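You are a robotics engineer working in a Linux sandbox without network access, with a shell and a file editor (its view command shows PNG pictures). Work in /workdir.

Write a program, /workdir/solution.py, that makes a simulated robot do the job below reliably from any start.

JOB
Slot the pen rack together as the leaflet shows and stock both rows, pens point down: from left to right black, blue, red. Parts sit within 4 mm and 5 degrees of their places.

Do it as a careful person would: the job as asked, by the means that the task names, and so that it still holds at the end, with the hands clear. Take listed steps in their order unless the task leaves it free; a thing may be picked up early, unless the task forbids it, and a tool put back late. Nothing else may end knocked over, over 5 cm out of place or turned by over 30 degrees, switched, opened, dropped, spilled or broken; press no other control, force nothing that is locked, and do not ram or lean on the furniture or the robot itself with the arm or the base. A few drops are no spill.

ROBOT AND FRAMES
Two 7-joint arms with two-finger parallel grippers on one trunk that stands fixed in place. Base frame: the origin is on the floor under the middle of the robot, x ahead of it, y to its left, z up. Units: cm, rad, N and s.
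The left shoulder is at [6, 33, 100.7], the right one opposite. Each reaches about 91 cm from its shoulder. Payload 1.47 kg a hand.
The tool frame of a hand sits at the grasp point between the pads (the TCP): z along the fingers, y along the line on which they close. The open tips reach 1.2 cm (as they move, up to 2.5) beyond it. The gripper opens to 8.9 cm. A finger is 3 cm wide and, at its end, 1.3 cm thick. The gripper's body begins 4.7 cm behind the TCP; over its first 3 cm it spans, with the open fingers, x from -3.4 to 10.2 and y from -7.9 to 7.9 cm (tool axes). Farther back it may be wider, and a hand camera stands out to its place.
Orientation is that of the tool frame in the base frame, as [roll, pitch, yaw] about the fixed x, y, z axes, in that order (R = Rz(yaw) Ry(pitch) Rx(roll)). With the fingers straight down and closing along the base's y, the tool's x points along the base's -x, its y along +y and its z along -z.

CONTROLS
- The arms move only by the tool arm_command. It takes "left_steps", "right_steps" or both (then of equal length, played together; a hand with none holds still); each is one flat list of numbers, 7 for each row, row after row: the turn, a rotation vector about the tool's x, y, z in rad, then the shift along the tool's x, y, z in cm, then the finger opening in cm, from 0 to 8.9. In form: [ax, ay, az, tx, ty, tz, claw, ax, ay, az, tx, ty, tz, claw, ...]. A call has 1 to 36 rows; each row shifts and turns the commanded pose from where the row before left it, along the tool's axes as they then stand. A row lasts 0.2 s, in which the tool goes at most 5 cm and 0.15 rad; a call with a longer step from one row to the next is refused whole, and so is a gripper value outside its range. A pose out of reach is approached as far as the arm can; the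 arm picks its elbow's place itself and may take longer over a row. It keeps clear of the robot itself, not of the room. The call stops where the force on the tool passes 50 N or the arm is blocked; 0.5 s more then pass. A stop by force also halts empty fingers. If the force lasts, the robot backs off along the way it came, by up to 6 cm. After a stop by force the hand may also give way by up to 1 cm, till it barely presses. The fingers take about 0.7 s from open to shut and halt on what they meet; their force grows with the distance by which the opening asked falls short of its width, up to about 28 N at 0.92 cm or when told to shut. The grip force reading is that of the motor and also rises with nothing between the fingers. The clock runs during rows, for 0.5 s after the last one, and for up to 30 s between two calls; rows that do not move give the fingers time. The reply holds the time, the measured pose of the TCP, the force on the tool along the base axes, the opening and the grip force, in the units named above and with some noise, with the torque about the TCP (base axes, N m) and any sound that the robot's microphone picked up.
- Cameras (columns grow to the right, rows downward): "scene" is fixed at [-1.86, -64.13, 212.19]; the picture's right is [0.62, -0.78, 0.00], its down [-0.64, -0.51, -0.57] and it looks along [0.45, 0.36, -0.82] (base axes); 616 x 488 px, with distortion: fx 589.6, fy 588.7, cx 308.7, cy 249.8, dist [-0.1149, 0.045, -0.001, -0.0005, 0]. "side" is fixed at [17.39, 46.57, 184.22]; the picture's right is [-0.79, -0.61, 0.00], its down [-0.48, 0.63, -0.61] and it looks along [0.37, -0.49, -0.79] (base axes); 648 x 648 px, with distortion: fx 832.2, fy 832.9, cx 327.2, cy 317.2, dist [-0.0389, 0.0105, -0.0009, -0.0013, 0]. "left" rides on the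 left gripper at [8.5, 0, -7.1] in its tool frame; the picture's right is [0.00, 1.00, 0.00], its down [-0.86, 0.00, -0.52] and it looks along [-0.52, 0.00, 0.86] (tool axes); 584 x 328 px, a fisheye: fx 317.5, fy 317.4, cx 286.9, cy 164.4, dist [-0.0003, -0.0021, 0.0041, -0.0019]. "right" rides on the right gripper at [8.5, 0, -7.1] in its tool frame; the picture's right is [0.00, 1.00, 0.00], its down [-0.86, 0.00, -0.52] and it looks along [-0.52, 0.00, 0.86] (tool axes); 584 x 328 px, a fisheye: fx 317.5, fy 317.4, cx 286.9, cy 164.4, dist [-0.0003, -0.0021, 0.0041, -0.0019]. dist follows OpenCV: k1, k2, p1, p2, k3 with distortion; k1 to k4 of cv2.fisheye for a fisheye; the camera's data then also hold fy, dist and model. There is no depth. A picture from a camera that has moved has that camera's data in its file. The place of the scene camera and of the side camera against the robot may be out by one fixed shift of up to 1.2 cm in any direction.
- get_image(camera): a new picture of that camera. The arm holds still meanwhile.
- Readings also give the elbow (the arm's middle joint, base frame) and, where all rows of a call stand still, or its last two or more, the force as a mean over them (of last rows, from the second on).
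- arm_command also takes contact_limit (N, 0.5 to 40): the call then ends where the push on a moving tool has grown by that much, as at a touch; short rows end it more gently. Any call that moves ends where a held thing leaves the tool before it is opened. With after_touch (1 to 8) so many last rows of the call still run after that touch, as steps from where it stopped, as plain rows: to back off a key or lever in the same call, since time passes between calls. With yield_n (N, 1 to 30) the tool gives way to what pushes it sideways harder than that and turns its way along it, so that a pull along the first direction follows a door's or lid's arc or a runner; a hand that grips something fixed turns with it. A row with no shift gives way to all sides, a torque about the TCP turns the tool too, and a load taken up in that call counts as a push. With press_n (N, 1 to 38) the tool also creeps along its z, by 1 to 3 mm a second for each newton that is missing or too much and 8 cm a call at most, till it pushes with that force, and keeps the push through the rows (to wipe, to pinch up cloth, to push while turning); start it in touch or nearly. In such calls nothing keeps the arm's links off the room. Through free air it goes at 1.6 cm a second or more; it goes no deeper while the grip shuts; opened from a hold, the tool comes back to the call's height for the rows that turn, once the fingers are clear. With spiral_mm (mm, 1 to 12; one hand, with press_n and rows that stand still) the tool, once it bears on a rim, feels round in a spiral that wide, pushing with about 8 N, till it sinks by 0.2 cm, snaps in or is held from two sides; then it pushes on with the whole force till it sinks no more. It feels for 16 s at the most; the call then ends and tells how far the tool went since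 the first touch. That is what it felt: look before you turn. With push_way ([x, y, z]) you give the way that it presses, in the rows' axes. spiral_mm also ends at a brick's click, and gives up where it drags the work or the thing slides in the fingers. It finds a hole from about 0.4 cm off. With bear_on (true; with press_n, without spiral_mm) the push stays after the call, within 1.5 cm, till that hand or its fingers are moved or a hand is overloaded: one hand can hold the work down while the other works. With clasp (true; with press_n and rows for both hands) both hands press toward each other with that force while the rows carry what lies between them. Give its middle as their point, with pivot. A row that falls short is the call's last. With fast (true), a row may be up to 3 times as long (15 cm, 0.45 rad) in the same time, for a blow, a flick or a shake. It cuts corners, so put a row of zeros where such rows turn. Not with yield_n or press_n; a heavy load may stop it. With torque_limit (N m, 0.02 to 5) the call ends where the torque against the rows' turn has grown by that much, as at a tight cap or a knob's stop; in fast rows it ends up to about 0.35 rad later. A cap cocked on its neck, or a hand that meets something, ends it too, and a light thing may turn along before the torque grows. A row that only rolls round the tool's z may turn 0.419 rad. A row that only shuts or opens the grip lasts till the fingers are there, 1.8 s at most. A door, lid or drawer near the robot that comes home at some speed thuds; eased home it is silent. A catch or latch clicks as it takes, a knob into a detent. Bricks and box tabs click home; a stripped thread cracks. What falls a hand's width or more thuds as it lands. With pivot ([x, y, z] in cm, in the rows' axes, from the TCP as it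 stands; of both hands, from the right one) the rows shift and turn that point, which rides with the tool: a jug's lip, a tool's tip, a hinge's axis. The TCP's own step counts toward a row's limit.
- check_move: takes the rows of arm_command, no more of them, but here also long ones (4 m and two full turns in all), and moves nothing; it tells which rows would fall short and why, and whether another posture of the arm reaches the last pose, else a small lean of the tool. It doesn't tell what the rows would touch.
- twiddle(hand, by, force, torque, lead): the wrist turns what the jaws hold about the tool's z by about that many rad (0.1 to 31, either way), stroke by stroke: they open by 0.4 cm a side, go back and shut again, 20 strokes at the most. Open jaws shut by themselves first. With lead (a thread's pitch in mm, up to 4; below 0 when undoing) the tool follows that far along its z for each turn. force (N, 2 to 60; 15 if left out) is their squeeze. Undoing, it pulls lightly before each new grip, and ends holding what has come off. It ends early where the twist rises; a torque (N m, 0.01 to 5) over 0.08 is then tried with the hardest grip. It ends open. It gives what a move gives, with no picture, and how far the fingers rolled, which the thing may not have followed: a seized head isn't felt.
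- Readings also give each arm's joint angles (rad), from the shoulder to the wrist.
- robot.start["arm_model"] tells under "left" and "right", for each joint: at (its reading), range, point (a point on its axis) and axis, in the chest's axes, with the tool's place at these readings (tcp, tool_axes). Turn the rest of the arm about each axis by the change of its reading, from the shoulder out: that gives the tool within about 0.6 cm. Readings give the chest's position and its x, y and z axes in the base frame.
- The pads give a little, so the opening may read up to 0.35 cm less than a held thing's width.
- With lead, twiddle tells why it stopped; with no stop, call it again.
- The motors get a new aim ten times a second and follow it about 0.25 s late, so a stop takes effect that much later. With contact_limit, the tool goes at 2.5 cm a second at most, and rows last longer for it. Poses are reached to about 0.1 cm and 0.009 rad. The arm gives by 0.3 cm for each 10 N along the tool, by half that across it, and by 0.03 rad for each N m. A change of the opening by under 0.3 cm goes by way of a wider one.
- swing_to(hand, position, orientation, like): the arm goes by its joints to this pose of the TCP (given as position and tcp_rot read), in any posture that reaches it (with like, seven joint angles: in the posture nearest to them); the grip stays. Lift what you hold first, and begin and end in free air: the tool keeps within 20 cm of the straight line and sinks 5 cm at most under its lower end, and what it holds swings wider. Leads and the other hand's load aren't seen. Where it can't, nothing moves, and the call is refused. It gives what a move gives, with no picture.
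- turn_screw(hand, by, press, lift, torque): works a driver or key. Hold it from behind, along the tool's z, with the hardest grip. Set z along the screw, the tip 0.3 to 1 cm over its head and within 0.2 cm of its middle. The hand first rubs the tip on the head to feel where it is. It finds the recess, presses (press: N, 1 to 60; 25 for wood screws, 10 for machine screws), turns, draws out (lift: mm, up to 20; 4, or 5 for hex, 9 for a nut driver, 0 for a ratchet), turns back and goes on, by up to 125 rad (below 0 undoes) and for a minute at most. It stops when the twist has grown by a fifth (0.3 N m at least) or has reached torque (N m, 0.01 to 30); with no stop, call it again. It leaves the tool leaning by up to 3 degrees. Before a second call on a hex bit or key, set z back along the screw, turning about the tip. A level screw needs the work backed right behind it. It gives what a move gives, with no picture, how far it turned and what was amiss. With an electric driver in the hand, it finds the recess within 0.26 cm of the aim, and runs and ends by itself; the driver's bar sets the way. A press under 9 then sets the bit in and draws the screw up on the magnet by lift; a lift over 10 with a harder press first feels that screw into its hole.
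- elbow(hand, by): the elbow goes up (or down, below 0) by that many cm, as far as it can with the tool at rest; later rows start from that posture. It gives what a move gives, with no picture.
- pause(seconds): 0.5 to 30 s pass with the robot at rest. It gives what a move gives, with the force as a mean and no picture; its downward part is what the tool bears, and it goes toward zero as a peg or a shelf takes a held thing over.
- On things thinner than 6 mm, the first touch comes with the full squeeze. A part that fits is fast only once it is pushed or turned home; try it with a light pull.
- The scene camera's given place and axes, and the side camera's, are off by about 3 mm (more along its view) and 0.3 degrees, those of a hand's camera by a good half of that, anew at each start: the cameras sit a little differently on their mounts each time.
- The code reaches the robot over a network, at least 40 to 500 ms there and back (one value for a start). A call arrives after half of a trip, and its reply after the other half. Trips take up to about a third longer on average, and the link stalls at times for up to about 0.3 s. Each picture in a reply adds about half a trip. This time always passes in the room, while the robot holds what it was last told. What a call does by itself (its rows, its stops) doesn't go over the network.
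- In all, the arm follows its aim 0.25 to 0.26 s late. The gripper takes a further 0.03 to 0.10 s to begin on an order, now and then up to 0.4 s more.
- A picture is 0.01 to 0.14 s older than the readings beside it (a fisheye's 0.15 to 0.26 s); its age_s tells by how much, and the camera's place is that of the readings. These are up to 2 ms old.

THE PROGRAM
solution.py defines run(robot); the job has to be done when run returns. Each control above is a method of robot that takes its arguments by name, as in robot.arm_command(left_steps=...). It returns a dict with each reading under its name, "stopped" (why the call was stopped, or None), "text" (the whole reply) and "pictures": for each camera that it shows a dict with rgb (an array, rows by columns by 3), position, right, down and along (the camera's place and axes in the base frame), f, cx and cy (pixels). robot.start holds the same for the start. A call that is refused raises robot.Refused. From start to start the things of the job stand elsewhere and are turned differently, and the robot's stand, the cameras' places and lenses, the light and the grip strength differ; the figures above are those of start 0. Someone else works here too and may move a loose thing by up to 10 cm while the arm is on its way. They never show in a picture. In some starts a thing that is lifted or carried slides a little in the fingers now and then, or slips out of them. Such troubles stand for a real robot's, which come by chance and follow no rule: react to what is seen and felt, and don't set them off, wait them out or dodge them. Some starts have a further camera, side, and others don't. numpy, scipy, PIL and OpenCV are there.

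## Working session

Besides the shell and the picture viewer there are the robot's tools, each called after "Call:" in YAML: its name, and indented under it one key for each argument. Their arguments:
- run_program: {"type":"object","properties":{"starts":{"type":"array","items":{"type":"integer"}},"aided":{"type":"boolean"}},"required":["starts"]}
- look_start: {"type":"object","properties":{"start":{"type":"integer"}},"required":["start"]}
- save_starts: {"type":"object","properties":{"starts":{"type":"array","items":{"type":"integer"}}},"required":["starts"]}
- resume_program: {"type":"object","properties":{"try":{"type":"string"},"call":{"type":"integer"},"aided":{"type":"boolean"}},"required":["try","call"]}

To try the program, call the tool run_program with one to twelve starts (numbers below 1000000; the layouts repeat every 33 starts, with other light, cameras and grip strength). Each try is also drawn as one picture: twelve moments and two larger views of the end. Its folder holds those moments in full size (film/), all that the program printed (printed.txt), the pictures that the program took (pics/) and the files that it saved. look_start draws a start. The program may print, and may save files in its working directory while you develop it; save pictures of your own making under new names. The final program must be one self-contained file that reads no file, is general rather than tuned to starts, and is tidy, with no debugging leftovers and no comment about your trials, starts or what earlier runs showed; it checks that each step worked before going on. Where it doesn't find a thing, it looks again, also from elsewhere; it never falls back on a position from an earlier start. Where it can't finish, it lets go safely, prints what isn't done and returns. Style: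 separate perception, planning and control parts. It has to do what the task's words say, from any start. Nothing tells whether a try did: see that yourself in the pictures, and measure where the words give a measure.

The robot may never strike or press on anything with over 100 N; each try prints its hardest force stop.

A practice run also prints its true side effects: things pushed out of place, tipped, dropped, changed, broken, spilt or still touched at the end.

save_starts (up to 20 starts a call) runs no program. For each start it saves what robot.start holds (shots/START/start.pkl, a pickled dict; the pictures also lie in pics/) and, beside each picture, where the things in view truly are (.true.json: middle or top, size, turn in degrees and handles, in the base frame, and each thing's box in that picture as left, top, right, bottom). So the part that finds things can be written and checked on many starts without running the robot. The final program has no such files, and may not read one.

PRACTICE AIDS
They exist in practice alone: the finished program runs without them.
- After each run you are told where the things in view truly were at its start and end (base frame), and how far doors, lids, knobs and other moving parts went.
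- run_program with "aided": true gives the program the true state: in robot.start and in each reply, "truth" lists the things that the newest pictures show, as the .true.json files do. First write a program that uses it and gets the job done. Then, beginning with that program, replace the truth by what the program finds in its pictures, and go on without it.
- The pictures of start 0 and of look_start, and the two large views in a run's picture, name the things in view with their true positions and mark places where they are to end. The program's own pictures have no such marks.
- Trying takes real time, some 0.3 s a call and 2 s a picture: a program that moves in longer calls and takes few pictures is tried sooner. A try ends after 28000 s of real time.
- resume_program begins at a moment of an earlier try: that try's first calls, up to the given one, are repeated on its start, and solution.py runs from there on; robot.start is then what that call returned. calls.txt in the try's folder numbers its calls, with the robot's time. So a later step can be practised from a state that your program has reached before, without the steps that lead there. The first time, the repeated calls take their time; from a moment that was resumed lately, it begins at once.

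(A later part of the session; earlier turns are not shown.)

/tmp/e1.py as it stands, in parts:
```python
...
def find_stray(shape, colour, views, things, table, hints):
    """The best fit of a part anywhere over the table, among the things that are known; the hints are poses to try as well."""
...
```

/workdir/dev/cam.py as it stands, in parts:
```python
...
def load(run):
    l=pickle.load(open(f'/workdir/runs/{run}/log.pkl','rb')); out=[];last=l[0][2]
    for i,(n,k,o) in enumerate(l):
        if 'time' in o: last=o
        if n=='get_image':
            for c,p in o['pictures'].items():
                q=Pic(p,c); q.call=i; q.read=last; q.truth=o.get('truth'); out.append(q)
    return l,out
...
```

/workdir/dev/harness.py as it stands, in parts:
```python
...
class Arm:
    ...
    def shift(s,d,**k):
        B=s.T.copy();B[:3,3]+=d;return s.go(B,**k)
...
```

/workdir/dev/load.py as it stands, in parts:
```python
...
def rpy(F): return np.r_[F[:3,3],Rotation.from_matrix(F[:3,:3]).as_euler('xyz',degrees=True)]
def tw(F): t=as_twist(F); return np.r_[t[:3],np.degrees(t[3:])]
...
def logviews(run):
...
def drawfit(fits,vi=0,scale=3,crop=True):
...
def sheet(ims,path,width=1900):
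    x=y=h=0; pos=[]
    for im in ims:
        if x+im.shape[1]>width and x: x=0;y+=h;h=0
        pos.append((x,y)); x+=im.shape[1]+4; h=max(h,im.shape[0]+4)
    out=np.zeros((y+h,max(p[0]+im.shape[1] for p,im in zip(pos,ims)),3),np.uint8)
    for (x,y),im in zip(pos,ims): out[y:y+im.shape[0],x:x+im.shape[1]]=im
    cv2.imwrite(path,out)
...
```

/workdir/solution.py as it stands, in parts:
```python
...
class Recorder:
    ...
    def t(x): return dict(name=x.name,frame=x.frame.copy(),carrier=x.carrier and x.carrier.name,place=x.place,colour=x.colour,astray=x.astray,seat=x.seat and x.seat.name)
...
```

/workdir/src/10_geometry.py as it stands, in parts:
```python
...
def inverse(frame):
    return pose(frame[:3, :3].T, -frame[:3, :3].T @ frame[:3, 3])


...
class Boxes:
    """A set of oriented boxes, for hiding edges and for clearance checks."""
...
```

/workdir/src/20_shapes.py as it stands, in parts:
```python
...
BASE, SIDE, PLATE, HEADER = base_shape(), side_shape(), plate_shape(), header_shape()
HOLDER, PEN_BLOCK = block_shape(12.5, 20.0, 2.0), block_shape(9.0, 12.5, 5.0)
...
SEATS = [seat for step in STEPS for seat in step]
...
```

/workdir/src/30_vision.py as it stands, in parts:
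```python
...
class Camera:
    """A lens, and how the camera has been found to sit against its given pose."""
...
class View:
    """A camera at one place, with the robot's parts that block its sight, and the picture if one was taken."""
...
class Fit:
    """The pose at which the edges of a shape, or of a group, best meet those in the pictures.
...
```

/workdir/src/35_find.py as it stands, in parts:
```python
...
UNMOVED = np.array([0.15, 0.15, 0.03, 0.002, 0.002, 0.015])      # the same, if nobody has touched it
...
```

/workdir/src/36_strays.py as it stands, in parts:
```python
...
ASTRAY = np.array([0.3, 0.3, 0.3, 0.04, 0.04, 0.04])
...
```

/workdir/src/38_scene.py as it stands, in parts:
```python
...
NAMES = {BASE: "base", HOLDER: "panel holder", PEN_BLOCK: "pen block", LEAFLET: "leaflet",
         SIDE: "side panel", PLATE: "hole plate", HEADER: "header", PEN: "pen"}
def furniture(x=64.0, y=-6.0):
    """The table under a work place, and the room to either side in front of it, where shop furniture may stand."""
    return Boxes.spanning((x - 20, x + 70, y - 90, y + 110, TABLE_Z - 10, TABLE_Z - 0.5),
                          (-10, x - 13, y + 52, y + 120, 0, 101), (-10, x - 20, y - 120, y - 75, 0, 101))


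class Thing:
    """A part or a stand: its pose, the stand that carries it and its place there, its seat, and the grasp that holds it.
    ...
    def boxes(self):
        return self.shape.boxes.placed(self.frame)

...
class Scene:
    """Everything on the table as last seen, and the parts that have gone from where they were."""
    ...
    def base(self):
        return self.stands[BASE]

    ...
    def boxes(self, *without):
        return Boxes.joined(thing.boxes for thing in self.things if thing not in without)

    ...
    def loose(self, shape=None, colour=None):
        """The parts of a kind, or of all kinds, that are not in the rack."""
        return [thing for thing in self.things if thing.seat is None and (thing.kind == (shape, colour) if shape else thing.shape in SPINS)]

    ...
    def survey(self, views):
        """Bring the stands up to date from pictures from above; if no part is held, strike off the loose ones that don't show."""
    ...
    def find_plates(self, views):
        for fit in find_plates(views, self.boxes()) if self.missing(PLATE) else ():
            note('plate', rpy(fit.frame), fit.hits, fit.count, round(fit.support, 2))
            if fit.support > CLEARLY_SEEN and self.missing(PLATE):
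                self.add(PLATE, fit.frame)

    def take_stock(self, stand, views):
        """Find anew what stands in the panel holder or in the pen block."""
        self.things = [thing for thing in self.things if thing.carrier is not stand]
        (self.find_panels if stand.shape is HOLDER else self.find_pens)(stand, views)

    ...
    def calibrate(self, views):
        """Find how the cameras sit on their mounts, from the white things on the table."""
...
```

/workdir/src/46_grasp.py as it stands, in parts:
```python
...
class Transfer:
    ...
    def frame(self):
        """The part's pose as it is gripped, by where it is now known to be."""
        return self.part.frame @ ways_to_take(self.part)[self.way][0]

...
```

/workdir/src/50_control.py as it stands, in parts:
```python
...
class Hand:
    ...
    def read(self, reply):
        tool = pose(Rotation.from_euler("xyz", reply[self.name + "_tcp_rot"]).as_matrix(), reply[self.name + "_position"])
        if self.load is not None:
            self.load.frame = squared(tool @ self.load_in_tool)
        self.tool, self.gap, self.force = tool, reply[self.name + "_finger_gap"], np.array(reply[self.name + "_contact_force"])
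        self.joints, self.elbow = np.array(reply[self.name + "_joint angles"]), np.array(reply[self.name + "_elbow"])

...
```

```bash
cd /workdir; ls runs | tail -50 | tr '\n' ' '; cat > dev/c2.py <<'E'
exec(open('/workdir/dev/load.py').read())
def one(run):
    V,cams,l=logviews(run); S=Scene(); ov=V[:4]; S.survey(ov); S.find_plates(ov)
    for s in (HOLDER,PEN_BLOCK): S.take_stock(S.stands[s],ov)
    S.calibrate(V[:10])
    b=S.base.frame; true=shift(61+5*round((b[0,3]-61)/5),2+5*round((b[1,3]-2)/5),74)
    allt=[S.base]+S.loose(PLATE)+[S.stands[HOLDER],S.stands[PEN_BLOCK]]
    sup=[Fit(t.shape,t.expected,V[:14],UNMOVED*2,S.boxes(t)).support for t in allt]
    return run,tw(inverse(true)@b),np.array(sup),np.r_[tw(cams['left'].error),tw(cams['right'].error)]
if __name__=='__main__':
    import multiprocessing as mp,os
    runs=sorted(os.path.basename(r) for r in glob.glob('/workdir/runs/h25*'))
    with mp.get_context('fork').Pool(2) as P:
        for r in P.imap(one,runs): print(*r)
E
time OMP_NUM_THREADS=1 python3 dev/c2.py
```

```text
022_start13 022_start18 022_start19 022_start2 022_start23 022_start28 022_start5 022_start8 023_start33 023_start34 023_start35 023_start37 023_start38 023_start39 023_start40 023_start43 023_start44 023_start46 023_start49 023_start54 024_start0 024_start1 024_start2 024_start3 024_start4 024_start5 025_start21 025_start22 025_start25 025_start27 025_start30 025_start32 025_start36 025_start41 025_start42 025_start45 025_start47 025_start48 h25_start21 h25_start22 h25_start25 h25_start27 h25_start30 h25_start32 h25_start36 h25_start41 h25_start42 h25_start45 h25_start47 h25_start48 h25_start21 [-0.08 -0.03  0.04 -0.05  0.06  0.06] [0.92 0.92 0.89 0.86 0.75] [ 0.21 -0.25 -0.07 -0.26 -0.05  0.17 -0.1   0.17  0.18  0.05 -0.03  0.07]
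h25_start22 [-0.05 -0.01 -0.01 -0.04  0.   -0.02] [0.93 0.91 0.89 0.9  0.8 ] [ 0.11  0.05  0.13 -0.19  0.14  0.12 -0.09 -0.06 -0.17 -0.24 -0.   -0.01]
h25_start25 [-0.03 -0.02  0.03 -0.02 -0.05  0.06] [0.92 0.94 0.89 0.87 0.81] [ 0.09 -0.07  0.16 -0.16  0.19  0.05  0.1   0.01 -0.32 -0.    0.2   0.11]
h25_start27 [-0.06 -0.09  0.09 -0.07 -0.03  0.05] [0.93 0.96 0.96 0.78 0.84] [-0.03 -0.27 -0.01 -0.05 -0.08  0.07 -0.03 -0.06 -0.13 -0.11  0.14 -0.03]
h25_start30 [-0.01  0.   -0.02  0.11 -0.04 -0.08] [0.87 0.91 0.89 0.87 0.78] [ 0.24 -0.14 -0.11 -0.01 -0.06 -0.03 -0.06  0.07  0.15 -0.21 -0.03 -0.2 ]
h25_start32 [-0.06  0.    0.02  0.02  0.04 -0.08] [0.95 0.96 0.96 0.84 0.87] [-0.01 -0.09 -0.02  0.11 -0.03  0.02 -0.02 -0.17  0.22 -0.23  0.    0.12]
h25_start36 [-0.05  0.02  0.01  0.14 -0.02 -0.01] [0.92 0.93 0.91 0.92 0.88] [ 0.24  0.15  0.03  0.05 -0.11  0.04 -0.06 -0.02 -0.23 -0.08  0.04 -0.08]
h25_start41 [-0.06  0.02  0.02  0.04 -0.06  0.05] [0.86 0.88 0.9  0.94 0.88] [ 0.16 -0.17 -0.29 -0.02 -0.22  0.14 -0.13  0.05  0.15  0.03  0.14  0.06]
h25_start42 [-0.07  0.04 -0.    0.09  0.06  0.01] [0.93 0.97 0.94 0.88 0.82] [-0.06  0.02 -0.04 -0.2   0.19 -0.13 -0.19 -0.04 -0.08 -0.22  0.18  0.17]
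h25_start45 [-0.03 -0.05  0.01 -0.13 -0.08 -0.04] [0.92 0.92 0.93 0.83 0.83] [ 0.09 -0.08 -0.17  0.02 -0.09  0.27 -0.14  0.05 -0.31  0.09  0.19 -0.05]
h25_start47 [-0.04 -0.04  0.02 -0.1  -0.07  0.06] [0.93 0.95 0.95 0.64 0.86] [ 0.15 -0.09 -0.44 -0.43 -0.14 -0.1  -0.03  0.15 -0.07  0.09  0.02  0.05]
h25_start48 [-0.05  0.02  0.01  0.03  0.05  0.03] [0.92 0.95 0.88 0.9  0.77] [ 0.28  0.17 -0.07 -0.11  0.09 -0.1  -0.06  0.01 -0.2   0.03  0.16  0.03]
real	1m54.822s
user	3m24.329s
sys	0m13.301s
```

```bash
cd /workdir; cat > dev/case.py <<'E'
exec(open('/workdir/dev/load.py').read())
BYNAME={v:k for k,v in NAMES.items()}; SEATBY={s.name:s for s in SEATS}
def load_case(path):
    d=pickle.load(open(path,'rb')); S=Scene(); cams={}
    for h,p in d['start'].items():
        c=Camera(p); c.error,c.gains=d['cams'][h]; cams[h]=c
    V=[]
    for h,given,fr,ha,png in d['views']:
        rgb=cv2.imdecode(png,cv2.IMREAD_UNCHANGED); v=View(cams[h],given,Boxes(fr,ha),rgb); v.rgb=rgb; v.name=h; V.append(v)
    def mk(t):
        x=Thing(BYNAME[t['name']],t['frame'],None,t['place'],t['colour'],t['astray']); x.seat=SEATBY.get(t['seat']); x._c=t['carrier']; return x
    S.things=[mk(t) for t in d['before']['things']]; S.gone=[mk(t) for t in d['before']['gone']]
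    for t in S.things:
        if t.shape in (BASE,HOLDER,PEN_BLOCK): S.stands[t.shape]=t
    for t in S.things+S.gone: t.carrier=t._c and S.stands[BYNAME[t._c]]
    S.inland=d['before']['inland']; S.views=V[:4]; S.furniture=furniture(*S.base.frame[:2,3])
    return S,V,(BYNAME[d['kind'][0]],d['kind'][1]),d
TN={'side panel':'side panel','hole plate':'hole plate','header':'header panel','pen':'click pen'}
def truth_of(d):
    T={}
    for i in sorted(d['truths'])[-8:]:
        tr=d['truths'][i]
        for t in (tr['things'] if isinstance(tr,dict) else tr):
            if t['name']==TN[d['kind'][0]]: T[tuple(np.round(t.get('centre') or t.get('top'),0))]=t
    return list(T.values())
E
cat > /tmp/t.py <<'E'
exec(open('/workdir/dev/case.py').read())
for p in sorted(glob.glob('/workdir/cases/*/search*'))+sorted(glob.glob('/workdir/runs/025_start30/search*'))[:4]+sorted(glob.glob('/workdir/runs/025_start4?/search*')):
    d=pickle.load(open(p,'rb')); print(p[9:],d['kind'],d['first'],len(d['views']),d['result'],[ (g['name'],rpy(g['frame'])) for g in d['before']['gone'][-1:]])
    if '41' in p and '0515' not in p: continue
    for t in truth_of(d)[:7]: print('     ',{k:v for k,v in t.items() if k not in('box','name')})
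E
python3 /tmp/t.py | cut -c1-220 | head -120
```

```text
cases/024_start0/search_0094.pkl ('side panel', None) 4 6 True [('side panel', array([62.82, 11.31, 90.26,  0.34, -0.29, 40.51]))]
      {'centre': [63.3, 18.5, 80.8], 'size': [0.5, 12.9, 12.4], 'yaw': -18.0, 'tilt': 0, 'foot_top_z': [74.6, 87.0]}
      {'centre': [68.2, 17.0, 80.8], 'size': [0.5, 12.9, 12.4], 'yaw': 162.0, 'tilt': 7, 'foot_top_z': [74.6, 87.0]}
      {'centre': [63.2, 18.4, 86.9], 'size': [0.5, 12.9, 12.4], 'yaw': -18.0, 'tilt': 0, 'foot_top_z': [80.7, 93.1]}
      {'centre': [63.6, 14.6, 76.2], 'size': [0.5, 12.9, 12.4], 'yaw': 11.0, 'tilt': 90, 'foot_top_z': [76.0, 76.5]}
cases/024_start2/search_0090.pkl ('header', None) 4 6 True [('header', array([74.57, 23.41, 80.43,  0.  , -0.09, -2.4 ]))]
      {'centre': [74.9, 23.4, 80.8], 'size': [17.6, 0.5, 12.5], 'yaw': -92.0, 'tilt': 3, 'foot_top_z': [74.6, 87.1]}
      {'centre': [75.2, 23.6, 80.8], 'size': [17.6, 0.5, 12.5], 'yaw': -92.0, 'tilt': 7, 'foot_top_z': [74.6, 87.1]}
cases/024_start3/search_0094.pkl ('side panel', None) 4 6 True [('side panel', array([59.63, 12.47, 82.11, -0.89, -0.45, 78.02]))]
      {'centre': [59.8, 19.1, 80.8], 'size': [0.5, 12.9, 12.4], 'yaw': -8.0, 'tilt': 0, 'foot_top_z': [74.6, 87.0]}
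      {'centre': [64.2, 18.5, 80.8], 'size': [0.5, 12.9, 12.4], 'yaw': 172.0, 'tilt': 0, 'foot_top_z': [74.6, 87.0]}
      {'centre': [59.8, 19.0, 87.0], 'size': [0.5, 12.9, 12.4], 'yaw': -8.0, 'tilt': 0, 'foot_top_z': [80.8, 93.2]}
      {'centre': [62.2, 11.9, 81.4], 'size': [0.5, 12.9, 12.4], 'yaw': -7.0, 'tilt': 30, 'foot_top_z': [75.9, 86.9]}
      {'centre': [64.9, 18.4, 80.8], 'size': [0.5, 12.9, 12.4], 'yaw': 172.0, 'tilt': 7, 'foot_top_z': [74.6, 87.0]}
cases/024_start3/search_0187.pkl ('side panel', None) 4 6 True [('hole plate', array([81.48, -6.41, 75.54, -0.07,  0.02,  7.3 ]))]
      {'centre': [73.5, -7.1, 86.4], 'size': [0.5, 12.9, 12.4], 'yaw': 7.0, 'tilt': 16, 'foot_top_z': [79.0, 93.9]}
      {'centre': [64.9, 18.4, 80.8], 'size': [0.5, 12.9, 12.4], 'yaw': 172.0, 'tilt': 7, 'foot_top_z': [74.6, 87.0]}
      {'centre': [78.5, 1.0, 75.9], 'size': [0.5, 12.9, 12.4], 'yaw': -84.0, 'tilt': 90, 'foot_top_z': [75.7, 76.2]}
cases/024_start3/search_0194.pkl ('hole plate', None) 6 8 True [('hole plate', array([81.48, -6.41, 75.54, -0.07,  0.02,  7.3 ]))]
      {'centre': [75.3, -6.9, 75.4], 'size': [16.6, 3.8, 0.5], 'yaw': -83.0, 'tilt': 0, 'foot_top_z': [75.2, 75.7]}
      {'centre': [81.8, -6.4, 75.4], 'size': [16.6, 3.8, 0.5], 'yaw': -84.0, 'tilt': 0, 'foot_top_z': [75.2, 75.7]}
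cases/024_start3/search_0200.pkl ('hole plate', None) 8 10 True [('hole plate', array([81.48, -6.41, 75.54, -0.07,  0.02,  7.3 ]))]
      {'centre': [75.3, -6.9, 75.4], 'size': [16.6, 3.8, 0.5], 'yaw': -83.0, 'tilt': 0, 'foot_top_z': [75.2, 75.7]}
      {'centre': [81.8, -6.4, 75.4], 'size': [16.6, 3.8, 0.5], 'yaw': -84.0, 'tilt': 0, 'foot_top_z': [75.2, 75.7]}
cases/024_start4/search_0091.pkl ('pen', 'blue') 4 6 True [('pen', array([ 62.89, -19.55,  85.24,  -0.2 ,  -0.02,  49.68]))]
      {'centre': [63.5, -11.6, 81.7], 'size': [1.3, 1.1, 14.2], 'yaw': -100.0, 'tilt': 0, 'foot_top_z': [74.6, 88.8]}
      {'centre': [63.0, -15.7, 81.7], 'size': [1.3, 1.1, 14.2], 'yaw': -30.0, 'tilt': 0, 'foot_top_z': [74.6, 88.8]}
      {'centre': [62.3, -19.7, 81.7], 'size': [1.3, 1.1, 14.2], 'yaw': 40.0, 'tilt': 0, 'foot_top_z': [74.6, 88.8]}
      {'centre': [68.3, -12.2, 81.7], 'size': [1.3, 1.1, 14.2], 'yaw': 110.0, 'tilt': 0, 'foot_top_z': [74.6, 88.8]}
      {'centre': [67.5, -16.4, 81.7], 'size': [1.3, 1.1, 14.2], 'yaw': -180.0, 'tilt': 0, 'foot_top_z': [74.6, 88.8]}
      {'centre': [67.1, -20.7, 81.7], 'size': [1.3, 1.1, 14.2], 'yaw': -110.0, 'tilt': 3, 'foot_top_z': [74.6, 88.8]}
      {'centre': [61.7, -25.5, 74.5], 'size': [1.3, 1.1, 14.2], 'yaw': -105.0, 'tilt': 90, 'foot_top_z': [73.7, 75.3]}
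cases/024_start4/search_0128.pkl ('pen', 'blue') 4 6 True [('pen', array([  54.86,  -23.6 ,   74.62, -136.68,  -89.77,  -58.12]))]
      {'centre': [63.5, -11.6, 81.7], 'size': [1.3, 1.1, 14.2], 'yaw': -100.0, 'tilt': 0, 'foot_top_z': [74.6, 88.8]}
      {'centre': [63.0, -15.7, 81.7], 'size': [1.3, 1.1, 14.2], 'yaw': -30.0, 'tilt': 0, 'foot_top_z': [74.6, 88.8]}
      {'centre': [61.7, -25.5, 74.5], 'size': [1.3, 1.1, 14.2], 'yaw': -104.0, 'tilt': 90, 'foot_top_z': [73.7, 75.3]}
      {'centre': [68.3, -12.2, 81.7], 'size': [1.3, 1.1, 14.2], 'yaw': 110.0, 'tilt': 0, 'foot_top_z': [74.6, 88.8]}
      {'centre': [67.5, -16.4, 81.7], 'size': [1.3, 1.1, 14.2], 'yaw': -180.0, 'tilt': 0, 'foot_top_z': [74.6, 88.8]}
      {'centre': [67.1, -20.7, 81.7], 'size': [1.3, 1.1, 14.2], 'yaw': -110.0, 'tilt': 3, 'foot_top_z': [74.6, 88.8]}
cases/024_start4/search_0166.pkl ('pen', 'blue') 4 6 True [('pen', array([ 54.86, -23.66,  74.58,  40.59, -89.83, 125.08]))]
      {'centre': [63.5, -11.6, 81.7], 'size': [1.3, 1.1, 14.2], 'yaw': -100.0, 'tilt': 0, 'foot_top_z': [74.6, 88.8]}
      {'centre': [63.0, -15.7, 81.7], 'size': [1.3, 1.1, 14.2], 'yaw': -30.0, 'tilt': 0, 'foot_top_z': [74.6, 88.8]}
      {'centre': [61.7, -25.5, 74.5], 'size': [1.3, 1.1, 14.2], 'yaw': -104.0, 'tilt': 90, 'foot_top_z': [73.7, 75.3]}
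      {'centre': [68.3, -12.2, 81.7], 'size': [1.3, 1.1, 14.2], 'yaw': 110.0, 'tilt': 0, 'foot_top_z': [74.6, 88.8]}
      {'centre': [67.5, -16.4, 81.7], 'size': [1.3, 1.1, 14.2], 'yaw': -180.0, 'tilt': 0, 'foot_top_z': [74.6, 88.8]}
      {'centre': [67.1, -20.7, 81.7], 'size': [1.3, 1.1, 14.2], 'yaw': -110.0, 'tilt': 3, 'foot_top_z': [74.6, 88.8]}
      {'centre': [62.5, -23.0, 74.5], 'size': [1.3, 1.1, 14.2], 'yaw': 75.0, 'tilt': 90, 'foot_top_z': [73.7, 75.3]}
cases/024_start4/search_0206.pkl ('pen', 'blue') 4 6 True [('pen', array([ 55.56, -21.17,  74.59,  17.  , -89.92, 147.67]))]
      {'centre': [63.5, -11.6, 81.7], 'size': [1.3, 1.1, 14.2], 'yaw': -100.0, 'tilt': 0, 'foot_top_z': [74.6, 88.8]}
      {'centre': [63.0, -15.7, 81.7], 'size': [1.3, 1.1, 14.2], 'yaw': -30.0, 'tilt': 0, 'foot_top_z': [74.6, 88.8]}
      {'centre': [62.5, -23.0, 74.5], 'size': [1.3, 1.1, 14.2], 'yaw': 75.0, 'tilt': 90, 'foot_top_z': [73.7, 75.3]}
      {'centre': [68.3, -12.2, 81.7], 'size': [1.3, 1.1, 14.2], 'yaw': 110.0, 'tilt': 0, 'foot_top_z': [74.6, 88.8]}
      {'centre': [67.5, -16.4, 81.7], 'size': [1.3, 1.1, 14.2], 'yaw': -180.0, 'tilt': 0, 'foot_top_z': [74.6, 88.8]}
      {'centre': [67.1, -20.7, 81.7], 'size': [1.3, 1.1, 14.2], 'yaw': -110.0, 'tilt': 3, 'foot_top_z': [74.6, 88.8]}
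      {'centre': [62.6, -22.7, 74.5], 'size': [1.3, 1.1, 14.2], 'yaw': 74.0, 'tilt': 90, 'foot_top_z': [73.7, 75.3]}
cases/024_start5/search_0132.pkl ('hole plate', None) 4 16 False [('hole plate', array([68.27, 13.35, 83.81,  0.29, -0.29, -0.  ]))]
      {'centre': [68.0, 13.4, 79.6], 'size': [16.6, 3.8, 0.5], 'yaw': -90.0, 'tilt': 0, 'foot_top_z': [79.4, 79.9]}
      {'centre': [88.8, 19.3, 75.4], 'size': [16.6, 3.8, 0.5], 'yaw': -76.0, 'tilt': 0, 'foot_top_z': [75.2, 75.7]}
runs/025_start30/search_0138.pkl ('side panel', None) 4 16 False [('hole plate', array([80.54,  2.62, 75.39,  0.04,  0.03,  3.64]))]
      {'centre': [61.0, -4.6, 80.8], 'size': [0.5, 12.9, 12.4], 'yaw': -90.0, 'tilt': 0, 'foot_top_z': [74.6, 87.0]}
      {'centre': [58.1, 24.6, 80.8], 'size': [0.5, 12.9, 12.4], 'yaw': 178.0, 'tilt': 0, 'foot_top_z': [74.6, 87.0]}
runs/025_start30/search_0146.pkl ('hole plate', None) 16 18 True [('hole plate', array([80.54,  2.62, 75.39,  0.04,  0.03,  3.64]))]
      {'centre': [74.3, 2.1, 75.4], 'size': [16.6, 3.8, 0.5], 'yaw': -86.0, 'tilt': 0, 'foot_top_z': [75.2, 75.7]}
      {'centre': [80.5, 2.6, 75.4], 'size': [16.6, 3.8, 0.5], 'yaw': -86.0, 'tilt': 0, 'foot_top_z': [75.2, 75.7]}
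runs/025_start30/search_0189.pkl ('hole plate', None) 18 30 False [('hole plate', array([80.54,  2.62, 75.39,  0.04,  0.03,  3.64]))]
      {'centre': [74.3, 2.1, 75.4], 'size': [16.6, 3.8, 0.5], 'yaw': -86.0, 'tilt': 0, 'foot_top_z': [75.2, 75.7]}
      {'centre': [80.5, 2.6, 75.4], 'size': [16.6, 3.8, 0.5], 'yaw': -86.0, 'tilt': 0, 'foot_top_z': [75.2, 75.7]}
runs/025_start30/search_0282.pkl ('side panel', None) 4 16 False [('hole plate', array([  82.03,   26.47,   74.25,   -0.01,    0.  , -139.84]))]
      {'centre': [61.0, -4.6, 80.8], 'size': [0.5, 12.9, 12.4], 'yaw': -90.0, 'tilt': 0, 'foot_top_z': [74.6, 87.0]}
      {'centre': [58.1, 24.6, 80.8], 'size': [0.5, 12.9, 12.4], 'yaw': 178.0, 'tilt': 0, 'foot_top_z': [74.6, 87.0]}
runs/025_start41/search_0515.pkl ('pen', 'red') 4 14 False [('pen', array([ 57.03,  -1.56,  84.29,  -0.19,  -0.13, -14.75]))]
      {'centre': [63.0, -1.4, 85.5], 'size': [1.3, 1.1, 14.2], 'yaw': -25.0, 'tilt': 3, 'foot_top_z': [78.4, 92.6]}
      {'centre': [65.1, -22.5, 81.7], 'size': [1.3, 1.1, 14.2], 'yaw': -24.0, 'tilt': 0, 'foot_top_z': [74.6, 88.8]}
      {'centre': [63.1, 1.8, 85.5], 'size': [1.3, 1.1, 14.2], 'yaw': -8.0, 'tilt': 4, 'foot_top_z': [78.4, 92.6]}
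      {'centre': [70.0, -18.5, 81.7], 'size': [1.3, 1.1, 14.2], 'yaw': 116.0, 'tilt': 0, 'foot_top_z': [74.6, 88.8]}
      {'centre': [16.5, 1.9, 5.1], 'size': [1.3, 1.1, 14.2], 'yaw': -175.0, 'tilt': 90, 'foot_top_z': [4.5, 5.8]}
      {'centre': [62.9, 5.7, 85.5], 'size': [1.3, 1.1, 14.2], 'yaw': 141.0, 'tilt': 6, 'foot_top_z': [78.3, 92.6]}
runs/025_start41/search_0690.pkl ('pen', 'red') 4 14 False [('pen', array([ 57.03,  -1.56,  84.29,  -0.19,  -0.13, -14.75]))]
runs/025_start41/search_0757.pkl ('pen', 'red') 4 14 False [('pen', array([ 57.03,  -1.56,  84.29,  -0.19,  -0.13, -14.75]))]
runs/025_start41/search_0824.pkl ('pen', 'red') 4 14 False [('pen', array([ 57.03,  -1.56,  84.29,  -0.19,  -0.13, -14.75]))]
runs/025_start41/search_0891.pkl ('pen', 'red') 4 14 False [('pen', array([ 57.03,  -1.56,  84.29,  -0.19,  -0.13, -14.75]))]
runs/025_start41/search_0957.pkl ('pen', 'red') 4 14 False [('pen', array([ 57.03,  -1.56,  84.29,  -0.19,  -0.13, -14.75]))]
runs/025_start41/search_1025.pkl ('pen', 'red') 4 14 False [('pen', array([ 57.03,  -1.56,  84.29,  -0.19,  -0.13, -14.75]))]
runs/025_start42/search_0133.pkl ('side panel', None) 4 6 True [('side panel', array([ 59.46,  39.78,  78.58,   0.02,   0.1 , -83.71]))]
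      {'centre': [60.9, 5.7, 80.8], 'size': [0.5, 12.9, 12.4], 'yaw': -90.0, 'tilt': 3, 'foot_top_z': [74.6, 87.0]}
      {'centre': [59.4, 39.8, 80.8], 'size': [0.5, 12.9, 12.4], 'yaw': -174.0, 'tilt': 0, 'foot_top_z': [74.6, 87.0]}
      {'centre': [59.5, 39.6, 80.8], 'size': [0.5, 12.9, 12.4], 'yaw': -174.0, 'tilt': 0, 'foot_top_z': [74.6, 87.0]}
runs/025_start47/search_0097.pkl ('side panel', None) 4 8 True [('side panel', array([54.4 , 22.4 , 80.26, -0.21,  0.13, 90.18]))]
      {'centre': [54.4, 22.2, 80.8], 'size': [0.5, 12.9, 12.4], 'yaw': 0.0, 'tilt': 0, 'foot_top_z': [74.6, 87.0]}
      {'centre': [58.9, 22.4, 80.8], 'size': [0.5, 12.9, 12.4], 'yaw': -180.0, 'tilt': 0, 'foot_top_z': [74.6, 87.0]}
runs/025_start47/search_0180.pkl ('side panel', None) 4 6 True [('side panel', array([ 58.83,  22.26,  79.55,   0.09,  -0.02, -89.55]))]
      {'centre': [61.0, 8.6, 80.8], 'size': [0.5, 12.9, 12.4], 'yaw': -90.0, 'tilt': 0, 'foot_top_z': [74.6, 87.0]}
      {'centre': [58.9, 22.3, 80.8], 'size': [0.5, 12.9, 12.4], 'yaw': -180.0, 'tilt': 0, 'foot_top_z': [74.6, 87.0]}
runs/025_start48/search_0090.pkl ('side panel', None) 4 6 True [('side panel', array([ 57.85,  22.37,  80.31,   0.09,   0.19, 116.83]))]
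      {'centre': [57.8, 22.4, 80.8], 'size': [0.5, 12.9, 12.4], 'yaw': 27.0, 'tilt': 0, 'foot_top_z': [74.6, 87.0]}
      {'centre': [61.9, 24.3, 80.8], 'size': [0.5, 12.9, 12.4], 'yaw': -153.0, 'tilt': 0, 'foot_top_z': [74.6, 87.0]}
```

```bash
cd /workdir; cat > /tmp/t.py <<'E'
exec(open('/workdir/dev/case.py').read())
S,V,kind,d=load_case('/workdir/cases/024_start5/search_0132.pkl')
for t in S.things: print(t.name,rpy(t.frame),t.seat and t.seat.name)
true=shift(68.0,13.4,79.65)
fits=[]
for n in (4,6,10,16):
    t=time.time(); f=Fit(PLATE,true,V[:n],2*ASTRAY,S.boxes(),reaches=(8,4,2.5,2)); print(n,rpy(f.frame),f.hits,f.count,round(f.support,2))
    g=find_stray(PLATE,None,V[:n],S.things,S.inland>0,[]); print('   found',rpy(g.frame),g.hits,g.count,round(g.support,2),time.time()-t)
f=Fit(PLATE,true,V[:8],2*ASTRAY,S.boxes(),reaches=(8,4,2.5,2))
sheet([drawfit([f],i,scale=1,crop=False) for i in range(8)],'/workdir/v/a.png',1800)
E
OMP_NUM_THREADS=1 python3 /tmp/t.py
```

```text
base [66.03 12.07 74.08  0.03  0.34 -0.08] None
panel holder [65.91 35.78 74.02 -0.01  0.    8.29] None
pen block [62.98 -6.16 74.    0.02  0.   -8.07] None
leaflet [96. 11. 74.  0.  0.  0.] None
hole plate [88.85 19.3  75.54  0.03  0.   14.25] None
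header [70.4  36.45 74.64  0.06  2.94  8.24] None
side panel [61.35 35.1  74.64  0.52  0.03 98.62] None
side panel [ 65.98  35.74  74.65   0.67   0.03 -81.59] None
pen [61.14 -1.71 74.67 -0.34  0.27 -8.07] None
pen [60.64 -5.74 74.62  0.43  0.01 -8.07] None
pen [60.05 -9.93 74.6   0.13 -0.12 -8.07] None
pen [65.98 -2.36 74.64 -0.1  -0.42 -8.07] None
pen [65.28 -6.37 74.57  0.66  0.17 -8.07] None
pen [ 64.88 -10.58  74.6    0.52  -0.56  -8.07] None
4 [68.12 13.48 79.72 -0.14 -0.14  0.05] 717 764 0.93
   found [  67.8    16.99   82.8  -138.71   -7.49  169.88] 163 359 0.45 12.886585235595703
6 [68.08 13.45 79.68  0.19  4.32  0.08] 865 955 0.9
   found [105.33  50.84  87.01 177.9   39.16  -4.25] 68 128 0.51 13.966081619262695
10 [68.08 13.45 79.62  0.16  1.42  0.11] 1050 1177 0.89
   found [ 68.11  13.46  79.69 179.91   4.71   0.16] 1162 1446 0.8 19.666173696517944
16 [68.06 13.48 79.66  0.17  1.86  0.07] 1751 1963 0.89
   found [ 105.51   55.17   91.77   -4.5   -49.51 -174.65] 101 446 0.22 29.237040758132935
```

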